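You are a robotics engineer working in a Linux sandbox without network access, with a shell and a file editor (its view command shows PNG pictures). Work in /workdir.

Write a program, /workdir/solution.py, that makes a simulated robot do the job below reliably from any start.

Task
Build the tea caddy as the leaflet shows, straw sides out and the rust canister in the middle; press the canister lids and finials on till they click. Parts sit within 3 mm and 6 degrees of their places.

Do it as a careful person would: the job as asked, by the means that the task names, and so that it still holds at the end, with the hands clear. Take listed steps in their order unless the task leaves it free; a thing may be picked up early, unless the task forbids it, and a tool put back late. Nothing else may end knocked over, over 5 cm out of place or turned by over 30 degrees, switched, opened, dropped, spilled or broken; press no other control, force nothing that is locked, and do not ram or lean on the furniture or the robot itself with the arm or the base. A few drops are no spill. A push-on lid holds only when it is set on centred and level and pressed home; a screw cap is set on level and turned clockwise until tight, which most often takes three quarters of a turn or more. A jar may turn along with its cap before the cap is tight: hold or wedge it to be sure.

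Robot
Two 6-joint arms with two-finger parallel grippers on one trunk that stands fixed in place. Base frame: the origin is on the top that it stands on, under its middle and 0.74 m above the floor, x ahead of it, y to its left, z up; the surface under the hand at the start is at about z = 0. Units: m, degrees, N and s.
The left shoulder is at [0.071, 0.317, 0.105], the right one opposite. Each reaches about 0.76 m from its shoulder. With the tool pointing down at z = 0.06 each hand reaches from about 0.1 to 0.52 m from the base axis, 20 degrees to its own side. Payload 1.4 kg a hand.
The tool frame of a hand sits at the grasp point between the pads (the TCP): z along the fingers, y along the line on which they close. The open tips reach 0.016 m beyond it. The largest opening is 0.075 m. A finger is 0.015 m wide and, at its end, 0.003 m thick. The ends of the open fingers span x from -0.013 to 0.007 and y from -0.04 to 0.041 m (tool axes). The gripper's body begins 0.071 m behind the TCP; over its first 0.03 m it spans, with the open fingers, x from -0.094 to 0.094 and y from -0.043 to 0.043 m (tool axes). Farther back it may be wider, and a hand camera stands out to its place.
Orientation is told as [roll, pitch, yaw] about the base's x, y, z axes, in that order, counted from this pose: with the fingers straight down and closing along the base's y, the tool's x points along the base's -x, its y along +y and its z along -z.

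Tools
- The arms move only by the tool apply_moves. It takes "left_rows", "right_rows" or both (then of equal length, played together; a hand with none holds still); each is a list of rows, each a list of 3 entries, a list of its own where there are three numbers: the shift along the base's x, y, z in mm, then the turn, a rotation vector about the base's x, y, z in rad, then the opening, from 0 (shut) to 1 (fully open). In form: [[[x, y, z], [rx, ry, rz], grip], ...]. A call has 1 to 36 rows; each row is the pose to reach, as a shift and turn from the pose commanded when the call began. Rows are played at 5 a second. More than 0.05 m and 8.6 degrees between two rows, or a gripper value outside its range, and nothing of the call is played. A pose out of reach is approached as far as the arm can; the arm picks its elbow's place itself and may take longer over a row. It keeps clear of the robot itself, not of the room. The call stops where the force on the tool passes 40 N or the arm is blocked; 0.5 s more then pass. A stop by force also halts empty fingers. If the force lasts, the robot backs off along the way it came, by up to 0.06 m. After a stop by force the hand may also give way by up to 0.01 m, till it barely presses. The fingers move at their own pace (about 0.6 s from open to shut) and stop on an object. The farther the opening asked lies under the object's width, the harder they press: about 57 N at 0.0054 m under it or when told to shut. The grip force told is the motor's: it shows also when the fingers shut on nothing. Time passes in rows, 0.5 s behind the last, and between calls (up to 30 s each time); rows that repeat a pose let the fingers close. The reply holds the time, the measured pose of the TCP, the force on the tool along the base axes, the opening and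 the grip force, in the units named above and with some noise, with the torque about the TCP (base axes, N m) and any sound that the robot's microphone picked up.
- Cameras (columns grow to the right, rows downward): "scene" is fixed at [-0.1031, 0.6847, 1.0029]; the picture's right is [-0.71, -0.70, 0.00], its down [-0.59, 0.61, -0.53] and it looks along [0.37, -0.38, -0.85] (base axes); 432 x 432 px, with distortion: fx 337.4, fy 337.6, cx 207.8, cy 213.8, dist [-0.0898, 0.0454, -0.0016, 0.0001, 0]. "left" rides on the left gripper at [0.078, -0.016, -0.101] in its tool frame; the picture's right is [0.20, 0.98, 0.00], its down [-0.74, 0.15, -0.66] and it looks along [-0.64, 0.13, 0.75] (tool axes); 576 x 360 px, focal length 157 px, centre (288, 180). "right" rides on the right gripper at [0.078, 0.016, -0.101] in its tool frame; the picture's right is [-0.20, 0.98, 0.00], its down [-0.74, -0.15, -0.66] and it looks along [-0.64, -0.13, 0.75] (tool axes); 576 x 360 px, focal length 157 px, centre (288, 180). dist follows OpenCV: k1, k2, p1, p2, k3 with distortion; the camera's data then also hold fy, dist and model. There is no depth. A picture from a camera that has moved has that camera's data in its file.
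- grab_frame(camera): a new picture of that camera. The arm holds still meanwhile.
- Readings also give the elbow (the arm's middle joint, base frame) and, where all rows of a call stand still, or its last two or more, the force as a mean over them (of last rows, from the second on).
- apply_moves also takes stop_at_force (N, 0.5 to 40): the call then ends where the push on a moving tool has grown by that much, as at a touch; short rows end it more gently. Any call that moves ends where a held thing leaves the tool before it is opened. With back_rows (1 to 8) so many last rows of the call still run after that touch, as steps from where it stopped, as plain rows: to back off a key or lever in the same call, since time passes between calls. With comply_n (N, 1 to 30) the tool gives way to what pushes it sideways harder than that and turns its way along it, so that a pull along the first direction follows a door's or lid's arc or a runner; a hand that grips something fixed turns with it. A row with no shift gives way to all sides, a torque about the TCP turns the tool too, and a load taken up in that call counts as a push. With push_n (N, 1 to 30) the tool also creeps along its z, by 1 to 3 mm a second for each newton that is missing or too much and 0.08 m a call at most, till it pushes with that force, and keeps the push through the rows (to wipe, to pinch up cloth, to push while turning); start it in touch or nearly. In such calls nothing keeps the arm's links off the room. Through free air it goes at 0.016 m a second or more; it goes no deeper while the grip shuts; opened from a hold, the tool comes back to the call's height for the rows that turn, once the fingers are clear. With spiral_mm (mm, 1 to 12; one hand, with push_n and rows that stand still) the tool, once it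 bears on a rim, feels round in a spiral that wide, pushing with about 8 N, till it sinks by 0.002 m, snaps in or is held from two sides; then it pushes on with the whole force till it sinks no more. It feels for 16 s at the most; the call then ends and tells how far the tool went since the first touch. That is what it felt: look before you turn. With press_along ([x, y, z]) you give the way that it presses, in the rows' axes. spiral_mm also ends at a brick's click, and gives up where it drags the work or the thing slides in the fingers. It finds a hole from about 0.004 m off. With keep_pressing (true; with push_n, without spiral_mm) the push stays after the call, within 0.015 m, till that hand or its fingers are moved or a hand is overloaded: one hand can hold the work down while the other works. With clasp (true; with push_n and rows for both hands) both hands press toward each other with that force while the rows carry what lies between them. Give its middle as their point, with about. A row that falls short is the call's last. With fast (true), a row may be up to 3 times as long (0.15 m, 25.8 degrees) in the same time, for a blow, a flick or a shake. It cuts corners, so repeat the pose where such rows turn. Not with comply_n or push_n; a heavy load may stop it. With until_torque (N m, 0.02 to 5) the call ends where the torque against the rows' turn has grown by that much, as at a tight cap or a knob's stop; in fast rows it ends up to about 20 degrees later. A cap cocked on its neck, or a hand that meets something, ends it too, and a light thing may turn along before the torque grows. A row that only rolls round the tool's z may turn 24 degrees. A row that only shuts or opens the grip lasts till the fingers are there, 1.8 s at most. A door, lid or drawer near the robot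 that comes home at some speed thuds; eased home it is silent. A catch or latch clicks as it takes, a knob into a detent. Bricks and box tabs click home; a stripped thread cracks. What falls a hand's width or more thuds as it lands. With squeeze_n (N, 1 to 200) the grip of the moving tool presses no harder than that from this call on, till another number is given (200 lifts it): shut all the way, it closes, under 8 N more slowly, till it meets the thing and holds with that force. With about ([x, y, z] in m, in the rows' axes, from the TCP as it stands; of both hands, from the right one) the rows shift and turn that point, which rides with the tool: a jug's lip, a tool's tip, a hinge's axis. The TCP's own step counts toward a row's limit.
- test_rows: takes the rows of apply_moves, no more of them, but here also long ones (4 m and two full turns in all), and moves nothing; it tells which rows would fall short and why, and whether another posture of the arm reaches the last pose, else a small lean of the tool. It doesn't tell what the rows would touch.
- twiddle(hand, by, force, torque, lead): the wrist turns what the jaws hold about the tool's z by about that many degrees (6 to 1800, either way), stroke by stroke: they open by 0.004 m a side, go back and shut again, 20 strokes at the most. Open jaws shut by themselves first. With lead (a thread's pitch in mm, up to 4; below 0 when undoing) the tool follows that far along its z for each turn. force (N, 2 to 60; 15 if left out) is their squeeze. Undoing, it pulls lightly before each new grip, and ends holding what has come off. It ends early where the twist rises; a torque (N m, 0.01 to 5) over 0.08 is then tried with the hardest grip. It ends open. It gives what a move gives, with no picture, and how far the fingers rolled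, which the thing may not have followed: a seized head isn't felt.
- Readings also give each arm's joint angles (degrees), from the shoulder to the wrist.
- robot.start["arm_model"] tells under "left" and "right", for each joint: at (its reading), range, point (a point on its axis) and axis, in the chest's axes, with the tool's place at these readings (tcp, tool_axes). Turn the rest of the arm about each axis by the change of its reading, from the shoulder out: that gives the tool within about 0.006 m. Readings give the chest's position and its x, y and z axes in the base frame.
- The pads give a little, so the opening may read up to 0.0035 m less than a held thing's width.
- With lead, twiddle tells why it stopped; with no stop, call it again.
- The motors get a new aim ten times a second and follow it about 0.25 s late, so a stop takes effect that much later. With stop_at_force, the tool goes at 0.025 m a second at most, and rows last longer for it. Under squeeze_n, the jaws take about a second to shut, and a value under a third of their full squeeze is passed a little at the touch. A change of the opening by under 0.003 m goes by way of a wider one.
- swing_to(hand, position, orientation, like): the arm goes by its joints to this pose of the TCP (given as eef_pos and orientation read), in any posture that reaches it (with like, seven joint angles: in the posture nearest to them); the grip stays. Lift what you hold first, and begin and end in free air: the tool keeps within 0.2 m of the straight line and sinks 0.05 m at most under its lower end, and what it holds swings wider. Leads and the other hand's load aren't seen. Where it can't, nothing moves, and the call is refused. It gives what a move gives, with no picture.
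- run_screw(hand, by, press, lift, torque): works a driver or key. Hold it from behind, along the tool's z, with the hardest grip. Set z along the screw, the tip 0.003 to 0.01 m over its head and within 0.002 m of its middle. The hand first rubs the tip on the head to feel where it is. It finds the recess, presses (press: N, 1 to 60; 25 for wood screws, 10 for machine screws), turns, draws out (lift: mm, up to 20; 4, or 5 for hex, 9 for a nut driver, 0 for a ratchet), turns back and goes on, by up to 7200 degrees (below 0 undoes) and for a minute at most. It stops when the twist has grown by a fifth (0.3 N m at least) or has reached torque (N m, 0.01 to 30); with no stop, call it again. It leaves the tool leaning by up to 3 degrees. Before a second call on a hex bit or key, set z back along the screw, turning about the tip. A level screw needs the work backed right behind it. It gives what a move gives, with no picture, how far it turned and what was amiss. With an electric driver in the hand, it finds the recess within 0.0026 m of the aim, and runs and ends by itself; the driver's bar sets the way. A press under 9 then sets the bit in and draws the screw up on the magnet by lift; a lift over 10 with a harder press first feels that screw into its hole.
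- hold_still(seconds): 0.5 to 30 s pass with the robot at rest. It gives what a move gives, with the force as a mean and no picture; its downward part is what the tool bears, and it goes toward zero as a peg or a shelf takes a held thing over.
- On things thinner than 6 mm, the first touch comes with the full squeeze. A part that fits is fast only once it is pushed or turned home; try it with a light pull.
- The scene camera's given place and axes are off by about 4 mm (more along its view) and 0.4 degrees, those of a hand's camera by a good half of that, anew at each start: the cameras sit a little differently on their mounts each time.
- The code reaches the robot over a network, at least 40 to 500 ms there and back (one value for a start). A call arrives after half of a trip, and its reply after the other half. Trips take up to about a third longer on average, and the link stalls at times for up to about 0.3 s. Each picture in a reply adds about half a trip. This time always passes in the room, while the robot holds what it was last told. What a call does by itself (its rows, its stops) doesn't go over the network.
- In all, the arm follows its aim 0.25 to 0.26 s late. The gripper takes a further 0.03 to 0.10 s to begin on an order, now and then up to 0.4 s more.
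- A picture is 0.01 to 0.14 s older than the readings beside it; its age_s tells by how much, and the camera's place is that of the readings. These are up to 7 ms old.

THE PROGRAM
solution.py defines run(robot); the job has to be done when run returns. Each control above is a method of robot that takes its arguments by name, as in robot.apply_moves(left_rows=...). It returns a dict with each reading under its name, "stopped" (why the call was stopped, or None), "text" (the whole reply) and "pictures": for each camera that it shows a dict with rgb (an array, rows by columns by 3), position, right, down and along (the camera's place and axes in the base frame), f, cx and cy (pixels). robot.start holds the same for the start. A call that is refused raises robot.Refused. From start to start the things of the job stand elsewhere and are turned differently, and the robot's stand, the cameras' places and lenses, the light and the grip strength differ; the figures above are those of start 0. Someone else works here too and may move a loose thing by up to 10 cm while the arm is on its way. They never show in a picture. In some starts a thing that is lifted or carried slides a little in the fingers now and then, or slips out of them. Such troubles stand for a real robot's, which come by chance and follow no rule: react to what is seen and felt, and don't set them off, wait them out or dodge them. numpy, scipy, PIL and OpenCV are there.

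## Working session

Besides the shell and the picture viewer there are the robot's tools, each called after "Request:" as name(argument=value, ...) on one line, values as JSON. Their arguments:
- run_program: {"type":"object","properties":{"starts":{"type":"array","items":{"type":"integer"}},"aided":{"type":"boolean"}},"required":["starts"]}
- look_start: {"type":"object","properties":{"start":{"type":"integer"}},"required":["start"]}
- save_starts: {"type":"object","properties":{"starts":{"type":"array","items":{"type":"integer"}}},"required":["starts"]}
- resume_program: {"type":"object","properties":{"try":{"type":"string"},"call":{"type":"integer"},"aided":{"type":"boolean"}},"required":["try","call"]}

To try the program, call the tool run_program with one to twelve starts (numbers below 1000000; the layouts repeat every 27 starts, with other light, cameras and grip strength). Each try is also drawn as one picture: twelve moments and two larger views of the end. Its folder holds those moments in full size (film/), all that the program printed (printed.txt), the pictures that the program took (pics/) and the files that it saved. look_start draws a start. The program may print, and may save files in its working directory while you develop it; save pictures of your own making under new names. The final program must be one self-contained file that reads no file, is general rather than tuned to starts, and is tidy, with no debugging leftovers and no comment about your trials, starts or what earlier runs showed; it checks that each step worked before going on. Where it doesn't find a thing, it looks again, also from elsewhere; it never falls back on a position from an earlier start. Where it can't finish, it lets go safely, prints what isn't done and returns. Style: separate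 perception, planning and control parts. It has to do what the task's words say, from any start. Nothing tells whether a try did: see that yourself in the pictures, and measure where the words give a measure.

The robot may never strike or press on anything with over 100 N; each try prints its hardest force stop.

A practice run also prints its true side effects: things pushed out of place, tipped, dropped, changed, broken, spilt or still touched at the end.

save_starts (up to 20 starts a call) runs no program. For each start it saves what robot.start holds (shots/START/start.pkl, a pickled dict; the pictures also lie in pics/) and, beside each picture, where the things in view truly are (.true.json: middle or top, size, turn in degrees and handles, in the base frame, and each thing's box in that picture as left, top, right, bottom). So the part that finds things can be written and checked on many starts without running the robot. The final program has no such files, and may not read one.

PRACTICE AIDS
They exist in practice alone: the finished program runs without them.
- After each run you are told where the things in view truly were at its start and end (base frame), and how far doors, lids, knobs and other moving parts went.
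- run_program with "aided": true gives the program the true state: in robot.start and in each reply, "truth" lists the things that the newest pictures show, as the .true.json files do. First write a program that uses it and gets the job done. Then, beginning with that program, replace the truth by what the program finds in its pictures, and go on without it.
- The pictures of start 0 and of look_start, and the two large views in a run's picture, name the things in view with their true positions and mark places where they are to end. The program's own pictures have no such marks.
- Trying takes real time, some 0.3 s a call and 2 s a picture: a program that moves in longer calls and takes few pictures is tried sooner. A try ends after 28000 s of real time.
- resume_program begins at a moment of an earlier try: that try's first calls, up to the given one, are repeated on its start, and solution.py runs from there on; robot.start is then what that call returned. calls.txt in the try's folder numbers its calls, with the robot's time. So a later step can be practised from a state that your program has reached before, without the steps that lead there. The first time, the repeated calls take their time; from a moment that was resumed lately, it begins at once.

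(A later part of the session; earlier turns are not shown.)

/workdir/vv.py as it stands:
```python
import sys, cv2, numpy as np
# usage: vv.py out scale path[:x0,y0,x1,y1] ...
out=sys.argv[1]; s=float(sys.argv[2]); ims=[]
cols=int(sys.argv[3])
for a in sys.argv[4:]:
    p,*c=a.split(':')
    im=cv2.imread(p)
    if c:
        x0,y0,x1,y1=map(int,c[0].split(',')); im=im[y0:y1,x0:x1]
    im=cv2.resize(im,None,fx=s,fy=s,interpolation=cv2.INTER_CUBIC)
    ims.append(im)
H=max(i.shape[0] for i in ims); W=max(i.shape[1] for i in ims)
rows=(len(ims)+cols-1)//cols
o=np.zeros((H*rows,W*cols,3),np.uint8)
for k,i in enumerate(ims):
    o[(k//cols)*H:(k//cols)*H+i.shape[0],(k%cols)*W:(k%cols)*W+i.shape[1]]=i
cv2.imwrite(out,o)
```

```bash
cd /workdir; ls runs/003_start0 runs/003_start0/*/; head -c 5000 runs/003_start0/printed.txt; cat runs/003_start0/calls.txt | cut -c1-200
```

```text
runs/003_start0:
calls.txt
film
film.png
pics
printed.txt
solution.py

runs/003_start0/film/:
00_0s.png
01_0s.png
02_6s.png
03_6s.png
04_6s.png
05_11s.png
06_11s.png
07_12s.png
08_12s.png
09_12s.png
10_12s.png
11_12s.png

runs/003_start0/pics/:
000_left.json
000_left.png
000_right.json
000_right.png
000_scene.json
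000_scene.png
002_left.json
002_left.png
004_left.json
004_left.png
007_left.json
007_left.png
009_left.json
009_left.png
011_left.json
011_left.png
014_left.json
014_left.png
015_scene.json
015_scene.png
/workdir/runs/003_start0 ['.link', 'solution.py', 'printed.txt', 'pics'] 3.13.15 (main, Aug  5 2026, 12:25:43) [GCC 15.3.0] ['Refused', '__class__', '__delattr__', '__dict__', '__dir__', '__doc__', '__eq__', '__firstlineno__', '__format__', '__ge__', '__getattr__', '__getattribute__', '__getstate__', '__gt__', '__hash__', '__init__', '__init_subclass__', '__le__', '__lt__', '__module__', '__ne__', '__new__', '__reduce__', '__reduce_ex__', '__repr__', '__setattr__', '__sizeof__', '__static_attributes__', '__str__', '__subclasshook__', '__weakref__', '_answer', '_n', 'start']
dict_keys(['stopped', 'text', 'time', 'left_eef_pos', 'left_orientation', 'left_force', 'left_moment', 'left_gripper_width', 'left_finger_force', 'left_joint angles', 'left_elbow', 'right_eef_pos', 'right_orientation', 'right_force', 'right_moment', 'right_gripper_width', 'right_finger_force', 'right_joint angles', 'right_elbow', 'chest position', 'chest axes', 'truth', 'pictures', 'arm_model'])
cmd [0.22 0.6  0.22] [0, 0, 0] got [0.2162, 0.6078, 0.1597] [0.2, 0.2, 0.2] None 1.1 []
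time: 1.1
left_eef_pos: [0.2162, 0.6078, 0.1597]
left_orientation: [0.2, 0.2, 0.2]
left_force: [-1.6, -2.1, -3.4]
left_moment: [0.02, 0.0, 0.03]
left_gripper_width: 0.0748
left_finger_force: 0.0
left_joint angles: [-56.9, 22.2, 0.0, 70.0, 87.7, 90.3, -56.7]
left_elbow: [0.1268, 0.402, 0.3483]
left hand out of reach, approached as far as the arm can: row 2 (row 2: joint 4 at its end (1 is at the shoulder); short by 0.021 m and 0.0 degrees)
right_eef_pos: [0.3979, -0.2962, 0.1164]
right_orientation: [0.4, 2.0, 0.0]
right_force: [-0.2, 1.4, -0.2]
right_moment: [0.05, -0.04, -0.01]
right_gripper_width: 0.075
right_finger_force: 0.1
right_joint angles: [0.4, 26.6, 0.0, 74.0, 81.4, 89.6, 0.4]
right_elbow: [0.2017, -0.3018, 0.3425]
left joints allow a turn about the tool's z of: [60.0, -10.0]
chest position: [-0.0, -0.0001, 0.105]
chest axes: [[1.0, 0.0, 0.0], [0.0, 1.0, 0.0], [0.0, 0.0, 1.0]]
dict_keys(['stopped', 'text', 'time', 'left_eef_pos', 'left_orientation', 'left_force', 'left_moment', 'left_gripper_width', 'left_finger_force', 'left_joint angles', 'left_elbow', 'left hand out of reach, approached as far as the arm can', 'right_eef_pos', 'right_orientation', 'right_force', 'right_moment', 'right_gripper_width', 'right_finger_force', 'right_joint angles', 'right_elbow', "left joints allow a turn about the tool's z of", 'chest position', 'chest axes', 'truth', 'pictures'])
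taken
dict_keys(['stopped', 'text', 'taken', 'truth', 'pictures'])
cmd [0.45 0.3  0.22] [0, -10, 0] got [0.4469, 0.3077, 0.1619] [0.3, -10.5, -0.1] None 4.2 []
cmd [0.55 0.28 0.13] [0, 0, 0] got [0.498, 0.3009, 0.119] [0.6, -7.3, 0.1] None 5.8 []
cmd [0.53 0.2  0.1 ] [0, -15, 0] got [0.4718, 0.2203, 0.0895] [0.4, -20.3, -0.1] None 7.5 []
cmd [0.35 0.2  0.15] [0, 10, 0] got [0.2923, 0.2196, 0.1403] [0.7, 4.2, -0.1] None 9.8 []
cmd [0.3  0.2  0.13] [0, 0, 0] got [0.2425, 0.2173, 0.1201] [0.5, -5.9, 0.3] None 11.4 []
{'stopped': None, 'text': 'left hand would fall short: row 1 (row 1: joint 4 at its end (1 is at the shoulder); short by 0.105 m and 0.0 degrees; no clear posture reaches the last pose from here; it does with the tool turned by [0.0, -30.0, 0.0] degrees about the base axes)', 'left hand would fall short': 'row 1 (row 1: joint 4 at its end (1 is at the shoulder); short by 0.105 m and 0.0 degrees; no clear posture reaches the last pose from here; it does with the tool turned by [0.0, -30.0, 0.0] degrees about the base axes)', 'truth': [{'name': 'caddy plinth', 'centre': [0.337, 0.208, 0.048], 'size': [0.2, 0.14, 0.096], 'yaw': -24.0, 'tilt': 0, 'foot_top_z': [0.0, 0.096]}, {'name': 'teal tea canister', 'centre': [0.248, 0.655, 0.021], 'size': [0.041, 0.041, 0.042], 'yaw': 79.0, 'tilt': 0, 'foot_top_z': [0.0, 0.043]}, {'name': 'rust tea canister', 'centre': [0.473, 0.558, 0.021], 'size': [0.041, 0.041, 0.042], 'yaw': -1.0, 'tilt': 0, 'foot_top_z': [0.0, 0.043]}, {'name': 'golden tea canister', 'centre': [0.466, 0.636, 0.021], 'size': [0.041, 0.041, 0.042], 'yaw': -29.0, 'tilt': 0, 'foot_top_z': [0.0, 0.043]}, {'name': 'grooved post', 'centre': [0.167, 0.587, 0.03], 'size': [0.024, 0.024, 0.06], 'yaw': 61.0, 'tilt': 0, 'foot_top_z': [0.0, 0.06]}, {'name': 'grooved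 post', 'centre': [0.352, 0.724, 0.03], 'size': [0.024, 0.024, 0.06], 'yaw': -54.0, 'tilt': 0, 'foot_top_z': [0.0, 0.06]}, {'name': 'grooved post', 'centre': [0.627, 0.568, 0.03], 'size': [0.024, 0.024, 0.06], 'yaw': -30.0, 'tilt': 0, 'foot_top_z': [0.0, 0.06]}, {'name': 'grooved post', 'centre': [0.278, 0.373, 0.03], 'size': [0.024, 0.024, 0.06], 'yaw': 7.0, 'tilt': 0, 'foot_top_z': [0.0, 0.06]}, {'name': 'short straw panel', 'centre': [0.199, 0.467, 0.035], 'size': [0.082, 0.005, 0.059], 'yaw': -78.0, 'tilt': 0, 'foot_top_z': [0.005, 0.064]}, {'name': 'short straw panel', 'centre': [0.238, 0.476, 0.035], 'size': [0.082, 0.005, 0.059], 'yaw': -78.0, 'tilt': 0, 'foot_top_z': [0.005, 0.064]}, {'name': 'long straw panel', 'centr1 1.1 s apply_moves
2 1.3 s grab_frame
3 4.2 s apply_moves
4 4.4 s grab_frame
5 5.8 s apply_moves
6 6.1 s grab_frame
7 7.5 s apply_moves
8 7.8 s grab_frame
9 9.8 s apply_moves
10 10.0 s grab_frame
11 11.4 s apply_moves
12 11.6 s grab_frame
13 12.0 s grab_frame
14 12.3 s test_rows
```

```bash
cd /workdir; cat > vr.py <<'E'
import sys, cv2, numpy as np
# like vv.py but hand pictures are turned upright (180 deg); crops are given in the turned picture
out=sys.argv[1]; s=float(sys.argv[2]); ims=[]
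cols=int(sys.argv[3])
for a in sys.argv[4:]:
    p,*c=a.split(':')
    im=cv2.imread(p)
    if im.shape[:2]==(360,576): im=im[::-1,::-1]
    if c:
        x0,y0,x1,y1=map(int,c[0].split(',')); im=im[y0:y1,x0:x1]
    im=cv2.resize(im,None,fx=s,fy=s,interpolation=cv2.INTER_CUBIC)
    cv2.putText(im,p.split('/')[-1][:-4],(3,14),0,0.45,(0,255,0),1)
    ims.append(im)
H=max(i.shape[0] for i in ims); W=max(i.shape[1] for i in ims)
rows=(len(ims)+cols-1)//cols
o=np.zeros((H*rows,W*cols,3),np.uint8)
for k,i in enumerate(ims):
    o[(k//cols)*H:(k//cols)*H+i.shape[0],(k%cols)*W:(k%cols)*W+i.shape[1]]=i
cv2.imwrite(out,o)
E
P=runs/003_start0/pics; python3 vr.py v/a.png 1.3 2 $P/004_left.png $P/007_left.png $P/009_left.png $P/014_left.png
```

```text
(no output)
```

View /workdir/v/a.png

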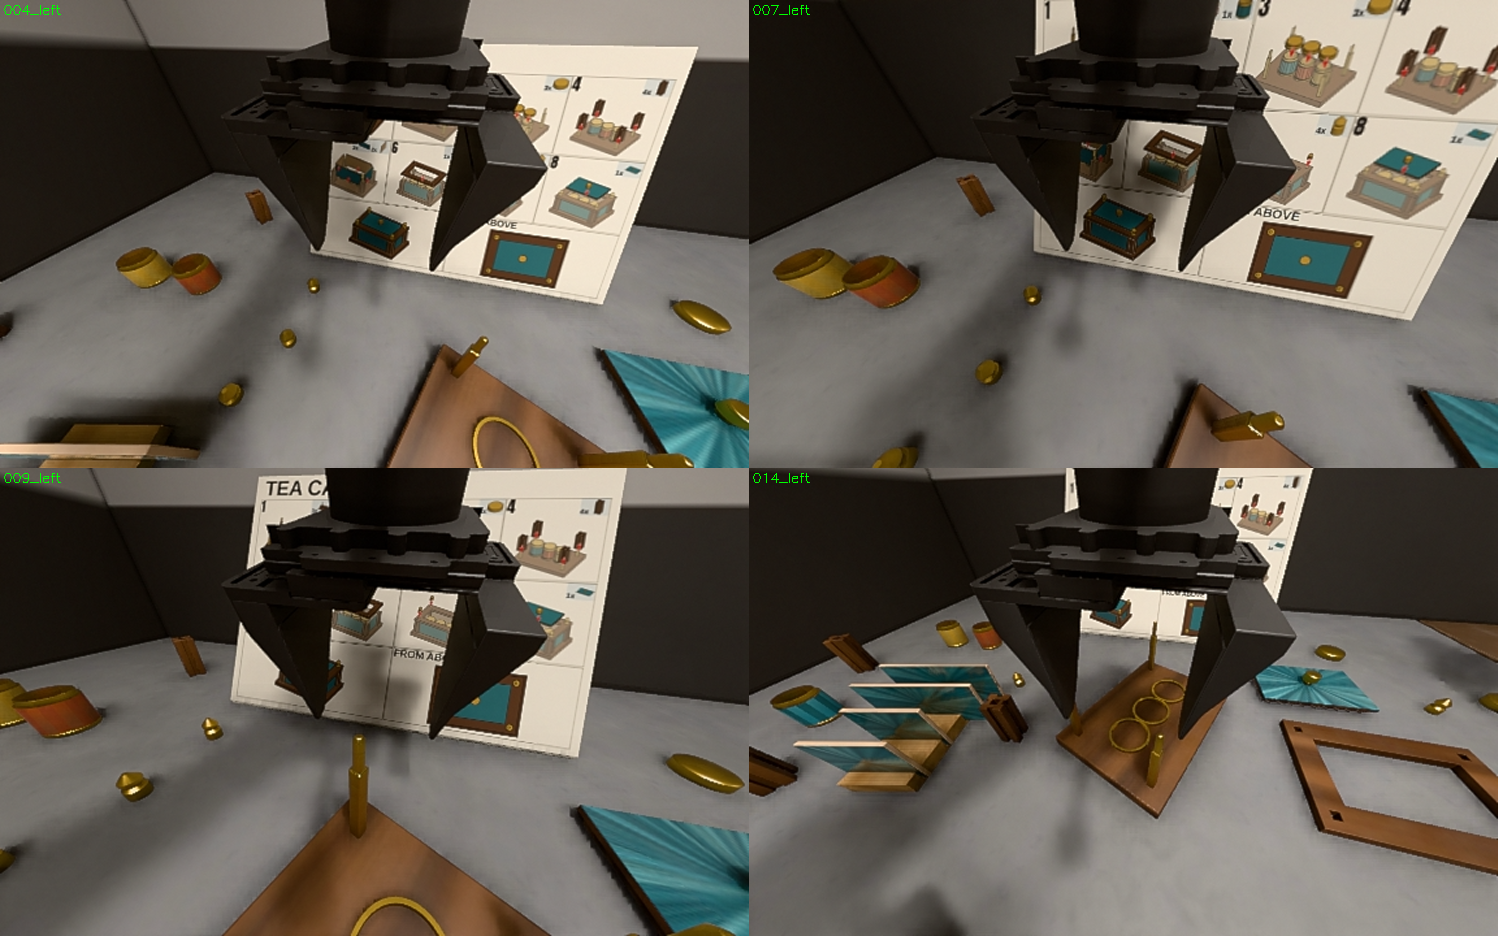

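```bash
cd /workdir; mkdir -p dev; cat > dev/kin.py <<'E'
import numpy as np
from scipy.spatial.transform import Rotation as Rot
R0=np.diag([-1.,1,-1])
def ori2R(o): return Rot.from_euler('xyz',o,degrees=True).as_matrix()@R0
def R2ori(R): return Rot.from_matrix(R@R0).as_euler('xyz',degrees=True)
def rv2R(v):
    v=np.asarray(v,float); a=np.linalg.norm(v)
    if a<1e-12: return np.eye(3)
    x,y,z=v/a; K=np.array([[0,-z,y],[z,0,-x],[-y,x,0]])
    return np.eye(3)+np.sin(a)*K+(1-np.cos(a))*K@K
def R2rv(R): return Rot.from_matrix(R).as_rotvec()
class Kin:
    def __init__(s,start,side):
        m=start['arm_model'][side]; idx=[0,1,3,4,5,6]; s.idx=idx
        c=np.array(start['chest position'])
        s.q0=np.radians(m['at'])[idx]; r=np.radians(m['range'])[idx]; s.lo,s.hi=r[:,0],r[:,1]
        s.pt=np.array(m['point'])[idx]+c; s.ax=np.array(m['axis'])[idx]; s.ax/=np.linalg.norm(s.ax,axis=1)[:,None]
        s.tcp=np.array(m['tcp'])+c; s.Rt=Rot.from_matrix(np.array(m['tool_axes']).T).as_matrix()
    def fk(s,q,full=False):
        R=np.eye(3); t=np.zeros(3); P=[];A=[]
        for i in range(6):
            P.append(R@s.pt[i]+t); A.append(R@s.ax[i])
            Ri=rv2R(s.ax[i]*(q[i]-s.q0[i]))
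            t=t+R@(s.pt[i]-Ri@s.pt[i]); R=R@Ri
        p=R@s.tcp+t; Rt=R@s.Rt
        if full: return p,Rt,np.array(P),np.array(A)
        return p,Rt
    def jac(s,q):
        p,R,P,A=s.fk(q,True)
        return np.vstack([np.cross(A,p-P).T,A.T])
    def ik(s,p,R,q=None):
        if q is None:
            az=np.arctan2(p[1]-s.pt[0][1],p[0]-s.pt[0][0])
            q=np.radians([0,30,80,60,90,0.]); q[0]=az*s.ax[0][2]
            _,Rq=s.fk(q); x=Rq.T@R[:,0]; a=np.arctan2(x[1],x[0]); q[5]=a*np.sign(s.ax[5]@s.Rt[:,2])
        q=q.copy()
        for _ in range(40):
            pp,RR,P,A=s.fk(q,True); e=np.r_[p-pp,0.2*R2rv(R@RR.T)]
            if np.linalg.norm(e)<2e-5: break
            J=np.vstack([np.cross(A,pp-P).T,0.2*A.T])
            d=np.linalg.solve(J.T@J+1e-5*np.eye(6),J.T@e); q+=d*min(1,0.4/np.abs(d).max())
        m=np.degrees(min((q-s.lo).min(),(s.hi-q).min()))
        return q,(m if np.linalg.norm(e)<1e-3 else -99)
E
python3 - <<'E'
import sys; sys.path.insert(0,'dev')
from kin import *; import pickle
d=pickle.load(open('shots/0/start.pkl','rb'))
K=Kin(d,'left')
print(K.fk(K.q0),d['left_eef_pos'],R2ori(K.fk(K.q0)[1]))
print(K.fk(np.radians([-56.9, 22.2, 70.0, 87.7, 90.3, -56.7]))[0])
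for tilt in [10,0,-10,-20,-30,-45]:
    print('pitch',tilt)
    s=''
    for r in np.arange(0.05,0.76,0.05):
        zs=[z for z in np.arange(0,0.5,0.005) if K.ik(np.array([0.06+r,0.3,z]),ori2R([0,tilt,0]))[1]>0]
        s+=f' r{r:.2f}:'+(f'{min(zs):.2f}-{max(zs):.3f}' if zs else '-')
    print(s)
E
```

```text
(array([0.2162, 0.6174, 0.1061]), array([[-0.99999062, -0.00410755,  0.00137763],
       [-0.00409229,  0.99993218,  0.01090321],
       [-0.00142232,  0.01089747, -0.99993961]])) [0.2164, 0.6175, 0.1061] [ 0.62439204 -0.08149295  0.23447199]
[0.21580522 0.60797535 0.15985341]
pitch 10
 r0.05:0.00-0.105 r0.10:0.00-0.130 r0.15:0.00-0.145 r0.20:0.00-0.145 r0.25:0.00-0.140 r0.30:0.00-0.120 r0.35:0.00-0.090 r0.40:0.00-0.035 r0.45:- r0.50:- r0.55:- r0.60:- r0.65:- r0.70:- r0.75:-
pitch 0
 r0.05:0.00-0.115 r0.10:0.00-0.145 r0.15:0.00-0.165 r0.20:0.00-0.175 r0.25:0.00-0.175 r0.30:0.00-0.165 r0.35:0.00-0.145 r0.40:0.00-0.110 r0.45:0.00-0.050 r0.50:- r0.55:- r0.60:- r0.65:- r0.70:- r0.75:-
pitch -10
 r0.05:0.00-0.120 r0.10:0.00-0.165 r0.15:0.00-0.195 r0.20:0.00-0.210 r0.25:0.00-0.215 r0.30:0.00-0.210 r0.35:0.00-0.195 r0.40:0.00-0.170 r0.45:0.00-0.125 r0.50:0.00-0.045 r0.55:- r0.60:- r0.65:- r0.70:- r0.75:-
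pitch -20
 r0.05:0.00-0.130 r0.10:0.00-0.190 r0.15:0.00-0.225 r0.20:0.00-0.245 r0.25:0.00-0.255 r0.30:0.00-0.255 r0.35:0.00-0.250 r0.40:0.00-0.225 r0.45:0.00-0.190 r0.50:0.00-0.135 r0.55:0.00-0.030 r0.60:- r0.65:- r0.70:- r0.75:-
pitch -30
 r0.05:0.03-0.150 r0.10:0.00-0.225 r0.15:0.00-0.265 r0.20:0.00-0.290 r0.25:0.00-0.300 r0.30:0.00-0.305 r0.35:0.00-0.300 r0.40:0.00-0.280 r0.45:0.00-0.250 r0.50:0.00-0.205 r0.55:0.00-0.130 r0.60:0.00-0.015 r0.65:- r0.70:- r0.75:-
pitch -45
 r0.05:0.12-0.205 r0.10:0.06-0.290 r0.15:0.00-0.330 r0.20:0.00-0.360 r0.25:0.00-0.370 r0.30:0.00-0.375 r0.35:0.00-0.370 r0.40:0.00-0.355 r0.45:0.00-0.330 r0.50:0.00-0.290 r0.55:0.00-0.240 r0.60:0.00-0.170 r0.65:0.00-0.065 r0.70:- r0.75:-
```

```bash
cd /workdir; cat > dev/ex.py <<'E'
import numpy as np, pickle
from kin import *
class Arm:
    def __init__(s,robot,side):
        s.r=robot; s.side=side; s.last=robot.start; s.g=1.0
        st=robot.start if 'arm_model' in robot.start else pickle.load(open('/workdir/shots/0/start.pkl','rb'))
        s.K=Kin(st,side); s.log=[]
        s.cp,s.cR=s.p,s.R
    @property
    def p(s): return np.array(s.last[s.side+'_eef_pos'])
    @property
    def R(s): return ori2R(s.last[s.side+'_orientation'])
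    @property
    def q(s): return np.radians(s.last[s.side+'_joint angles'])[s.K.idx]
    def rows(s,rows,**kw):
        rep=s.r.apply_moves(**{s.side+'_rows':rows},**kw); s.last=rep
        ex={k:v for k,v in rep.items() if not k.startswith(('left_','right_','chest','truth','text','pictures','time')) and 'joints allow' not in k and v is not None}
        if ex: print('   ',ex)
        return rep
    def go(s,p,R,g=None,hold=0,**kw):
        "joint-space interpolated move of the commanded pose"
        if g is not None: s.g=g
        q0,_=s.K.ik(s.cp,s.cR,s.q); q1,m=s.K.ik(np.array(p,float),R)
        if m<1: print('UNREACH',p,R2ori(R),m); return None
        n=1
        while True:
            P=[s.K.fk(q0+(q1-q0)*i/n) for i in range(n+1)]
            if all(np.linalg.norm(a[0]-b[0])<0.045 and np.linalg.norm(R2rv(a[1]@b[1].T))<0.14 for a,b in zip(P,P[1:])): break
            n+=1
        P=P[1:]+[P[-1]]*hold
        while P:
            ch,P=P[:36],P[36:]
            rep=s.rows([[list((a-s.cp)*1000),list(R2rv(b@s.cR.T)),s.g] for a,b in ch],**kw)
            s.cp,s.cR=ch[-1]
        print('cmd',np.round(p,4),R2ori(R).round(1),'err',((s.p-s.cp)*1000).round(1),np.degrees(R2rv(s.R@s.cR.T)).round(1),'F',rep[s.side+'_force'],rep['time'])
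        return rep
    def pic(s):
        rep=s.r.grab_frame(camera=s.side); p=rep['pictures'][s.side]
        s.log.append(dict(pic=p,p=s.p,R=s.R,q=s.q,truth=rep.get('truth'),w=s.last[s.side+'_gripper_width']))
        return p
    def radial(s,xy,pitch,dyaw=0):
        b=s.K.pt[0]; az=np.degrees(np.arctan2(xy[1]-b[1],xy[0]-b[0]))
        return ori2R([0,pitch,az+dyaw])
E
cat > solution.py <<'E'
import sys; sys.path.insert(0,'/workdir/dev')
from ex import *
def run(robot):
    L=Arm(robot,'left'); R=Arm(robot,'right')
    def at(A,p,pitch,dy=0,g=None,pic=True):
        if A.go(p,A.radial(p,pitch,dy),g=g,hold=1) and pic: A.pic()
    at(L,[0.22,0.6,0.19],-20,pic=False)
    at(L,[0.5,0.33,0.22],-70,pic=False)
    at(L,[0.56,0.33,0.24],-85)
    at(L,[0.56,0.2,0.24],-85)
    at(L,[0.54,0.27,0.18],-85)
    at(L,[0.5,0.25,0.2],-50,pic=False)
    at(L,[0.42,0.2,0.17],-25)
    at(L,[0.37,0.2,0.14],-10)
    at(L,[0.33,0.2,0.13],5)
    at(L,[0.36,0.40,0.11],0)
    at(L,[0.33,0.5,0.10],0)
    at(L,[0.33,0.5,0.10],0,-90)
    at(L,[0.22,0.62,0.10],0,0,pic=False)
    at(L,[0.20,0.65,0.07],0,0)
    at(L,[0.17,0.6,0.085],0,0)
    at(L,[0.26,0.67,0.07],-10,0)
    at(L,[0.26,0.6,0.13],-10,0,pic=False)
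    at(L,[0.47,0.38,0.1],-10,0,pic=False)
    at(L,[0.47,0.38,0.045],0,0)
    at(L,[0.47,0.38,0.045],0,0,g=0)
    at(R,[0.39,-0.2,0.04],0)
    at(R,[0.34,-0.2,0.04],0)
    at(R,[0.44,-0.19,0.04],0)
    at(R,[0.34,-0.1,0.06],0)
    at(R,[0.45,-0.02,0.06],-15)
    at(R,[0.5,0.02,0.06],-30)
    pickle.dump(dict(L=L.log,R=R.log),open('log.pkl','wb'))
E
```

```text
(no output)
```

Request:
run_program(starts=[0], aided=true)

```text
start 0: the program ran to its end; ended at 56 s after 46 calls; force stops 0; side effects: none; picture: runs/004_start0/film.png
truly, at the start (base frame, m): caddy plinth middle [0.337, 0.208, 0.048], turned -24.0 degrees; teal tea canister middle [0.248, 0.655, 0.021], turned 79.0 degrees; rust tea canister middle [0.473, 0.558, 0.021], turned -1.0 degrees; golden tea canister middle [0.466, 0.636, 0.021], turned -29.0 degrees; grooved post middle [0.167, 0.587, 0.03], turned 61.0 degrees; grooved post middle [0.352, 0.724, 0.03], turned -54.0 degrees; grooved post middle [0.627, 0.568, 0.03], turned -30.0 degrees; grooved post middle [0.278, 0.373, 0.03], turned 7.0 degrees; short straw panel middle [0.199, 0.467, 0.035], turned -78.0 degrees; short straw panel middle [0.238, 0.476, 0.035], turned -78.0 degrees; long straw panel middle [0.277, 0.484, 0.035], turned -78.0 degrees; long straw panel middle [0.316, 0.492, 0.035], turned -78.0 degrees; caddy collar middle [0.302, -0.051, 0.005], turned -91.0 degrees; sunburst lid middle [0.45, -0.014, 0.016], turned -88.0 degrees; canister lid middle [0.328, -0.205, 0.006], turned 166.0 degrees; canister lid middle [0.57, -0.1, 0.006], turned -73.0 degrees
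truly, at the end (base frame, m): caddy plinth middle [0.261, 0.242, 0.048], turned -25.0 degrees; teal tea canister middle [0.248, 0.655, 0.021], turned 79.0 degrees; rust tea canister middle [0.473, 0.558, 0.021], turned -1.0 degrees; golden tea canister middle [0.466, 0.636, 0.021], turned -29.0 degrees; grooved post middle [0.167, 0.587, 0.03], turned 61.0 degrees; grooved post middle [0.352, 0.724, 0.03], turned -54.0 degrees; grooved post middle [0.627, 0.568, 0.03], turned -30.0 degrees; grooved post middle [0.278, 0.373, 0.03], turned 7.0 degrees; short straw panel middle [0.199, 0.467, 0.035], turned -78.0 degrees; short straw panel middle [0.238, 0.476, 0.035], turned -78.0 degrees; long straw panel middle [0.277, 0.484, 0.035], turned -78.0 degrees; long straw panel middle [0.316, 0.492, 0.035], turned -78.0 degrees; caddy collar middle [0.302, -0.051, 0.005], turned -91.0 degrees; sunburst lid middle [0.45, -0.014, 0.016], turned -88.0 degrees; canister lid middle [0.328, -0.205, 0.006], turned 166.0 degrees; canister lid middle [0.57, -0.1, 0.006], turned -73.0 degrees
9] [-0.2  0.4  0.3] F [1.2, -0.6, 0.6] 5.9
cmd [0.56 0.33 0.24] [ -0.  -85.    3.4] err [-1.2  1.1  2.4] [-0.1 -0.1  0.3] F [-4.4, 0.5, -1.2] 7.3
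cmd [0.56 0.2  0.24] [  0.  -85.  -11.3] err [-2.   2.4  2.9] [-0.2 -0.1  0.2] F [-2.0, 0.7, -1.3] 9.2
cmd [0.54 0.27 0.18] [ -0.  -85.   -3.6] err [ 0.4 -2.6  0.1] [-0.   0.2 -0.2] F [1.6, -0.5, -0.4] 11.1
cmd [0.5  0.25 0.2 ] [ -0.  -50.   -6.5] err [ 0.  -0.   0.3] [ 0.1 -0.   0.1] F [-6.0, 1.9, -4.6] 13.6
cmd [0.42 0.2  0.17] [  0.  -25.  -15.5] err [-1.4  0.3 -0.2] [-0.1 -0.2  0.3] F [-0.8, 0.3, -0.6] 15.3
cmd [0.37 0.2  0.14] [  0.  -10.  -17.9] err [ 1.1 -0.6  1.4] [-0.1 -0.6  0.2] F [0.4, 0.1, -1.1] 17.1
cmd [0.33 0.2  0.13] [ -0.    5.  -20.3] err [0.3 0.5 1.1] [-0.1 -0.2  0.2] F [-0.8, 1.6, -1.2] 18.8
cmd [0.36 0.4  0.11] [ 0.   0.  18.5] err [-0.5 -0.9  2. ] [ 0.3 -0.2 -0.2] F [0.5, 0.3, 1.1] 21.1
cmd [0.33 0.5  0.1 ] [ 0.   0.  36.5] err [-2.1  1.1  0.9] [0.  0.1 0.2] F [-4.8, -3.1, -2.1] 23.0
cmd [0.33 0.5  0.1 ] [  0.    0.  -53.5] err [-0.2 -0.3 -0.7] [-0.   0.4  0.3] F [0.5, 0.5, -0.3] 26.8
cmd [0.22 0.62 0.1 ] [ 0.   0.  63.4] err [-0.1 -0.6  0.9] [ 0.2 -0.2 -0.2] F [0.3, 2.7, 0.5] 31.3
cmd [0.2  0.65 0.07] [ 0.   0.  68.2] err [-0.5 -1.1  0.6] [-0.3  0.1 -0.1] F [0.0, -3.1, -0.9] 32.6
cmd [0.17  0.6   0.085] [ 0.   0.  69.9] err [ 1.8  0.8 -1.1] [-0.3  0.1 -0.4] F [0.2, 1.2, 1.6] 34.4
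cmd [0.26 0.67 0.07] [  0.  -10.   61.6] err [-1.3 -0.2  1.8] [-0.1 -0.2  0.1] F [-0.7, -1.8, -1.2] 36.3
cmd [0.26 0.6  0.13] [  0.  -10.   56.3] err [ 0.4  1.7 -3. ] [-0.3  0.1  0.2] F [-2.9, -3.9, -2.4] 38.2
cmd [0.47 0.38 0.1 ] [ -0.  -10.   11.1] err [-1.4  0.4  0.1] [-0.  -0.3  0.1] F [-3.1, -0.5, -1.0] 40.8
cmd [0.47  0.38  0.045] [ 0.   0.  11.1] err [-0.4  1.5  1.5] [ 0.  -0.1  0.1] F [-2.6, -1.4, -0.5] 42.2
cmd [0.47  0.38  0.045] [ 0.   0.  11.1] err [0.2 1.9 1.1] [-0.1 -0.1  0.1] F [1.4, -0.6, 0.6] 44.2
cmd [ 0.39 -0.2   0.04] [ 0.   0.  16.9] err [1.5 2.2 1.6] [ 0.3 -0.  -0.3] F [1.3, 1.3, 0.0] 46.1
cmd [ 0.34 -0.2   0.04] [ 0.   0.  19.7] err [ 0.4  1.2 -1.1] [ 0.1  0.3 -0.5] F [1.1, 0.7, 0.4] 47.9
cmd [ 0.44 -0.19  0.04] [ 0.   0.  16.2] err [0.  2.3 2.4] [ 0.3 -0.2  0.2] F [-3.9, -1.4, -1.4] 49.8
cmd [ 0.34 -0.1   0.06] [ 0.   0.  35.6] err [-1.6  0.4 -0.3] [ 0.1  0.4 -0.1] F [0.2, 0.1, 0.9] 52.0
cmd [ 0.45 -0.02  0.06] [  0.  -15.   35.7] err [ 0.3 -1.   1.3] [ 0.1 -0.2 -0.1] F [-8.8, -5.5, -2.8] 54.1
cmd [0.5  0.02 0.06] [  0. -30.  36.] err [ 2.2 -1.7  0.8] [ 0.2 -0.1 -0.2] F [1.5, 0.4, 0.8] 55.9
```

```bash
cd /workdir; P=runs/004_start0/pics; ls $P/*.png | tr '\n' ' '; python3 vr.py v/a.png 2.5 1 $(ls $P/*left.png | sed -n 2,3p | sed 's/$/:60,130,520,360/')
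```

```text
runs/004_start0/pics/000_left.png runs/004_start0/pics/000_right.png runs/004_start0/pics/000_scene.png runs/004_start0/pics/005_left.png runs/004_start0/pics/007_left.png runs/004_start0/pics/010_left.png runs/004_start0/pics/013_left.png runs/004_start0/pics/016_left.png runs/004_start0/pics/018_left.png runs/004_start0/pics/020_left.png runs/004_start0/pics/023_left.png runs/004_start0/pics/025_left.png runs/004_start0/pics/029_left.png runs/004_start0/pics/031_left.png runs/004_start0/pics/033_left.png runs/004_start0/pics/039_left.png runs/004_start0/pics/041_left.png runs/004_start0/pics/043_right.png runs/004_start0/pics/046_right.png runs/004_start0/pics/048_right.png runs/004_start0/pics/050_right.png runs/004_start0/pics/053_right.png runs/004_start0/pics/055_right.png 
```

View /workdir/v/a.png

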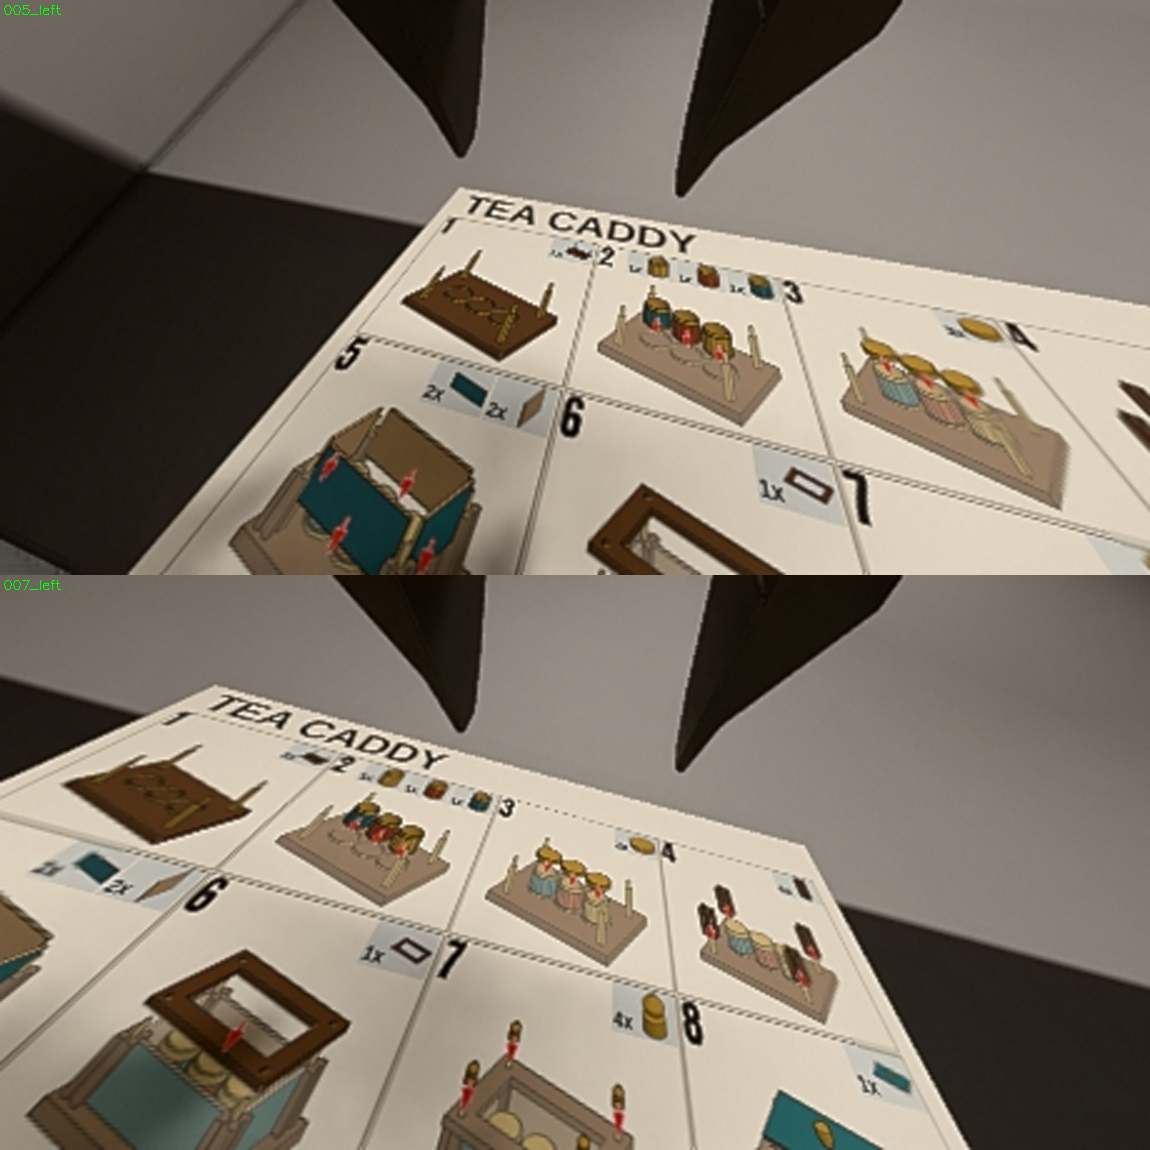

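```bash
cd /workdir; P=runs/004_start0/pics; python3 vr.py v/a.png 1.6 2 $P/{013,016,018,020,023,025}_left.png;  python3 vr.py v/b.png 3 2 $P/029_left.png:150,150,450,360 $P/031_left.png:150,150,450,360 $P/033_left.png:150,150,450,360 $P/039_left.png:150,150,450,360 $P/041_left.png:150,60,450,270 $P/043_right.png:150,150,450,360
```

```text
(no output)
```

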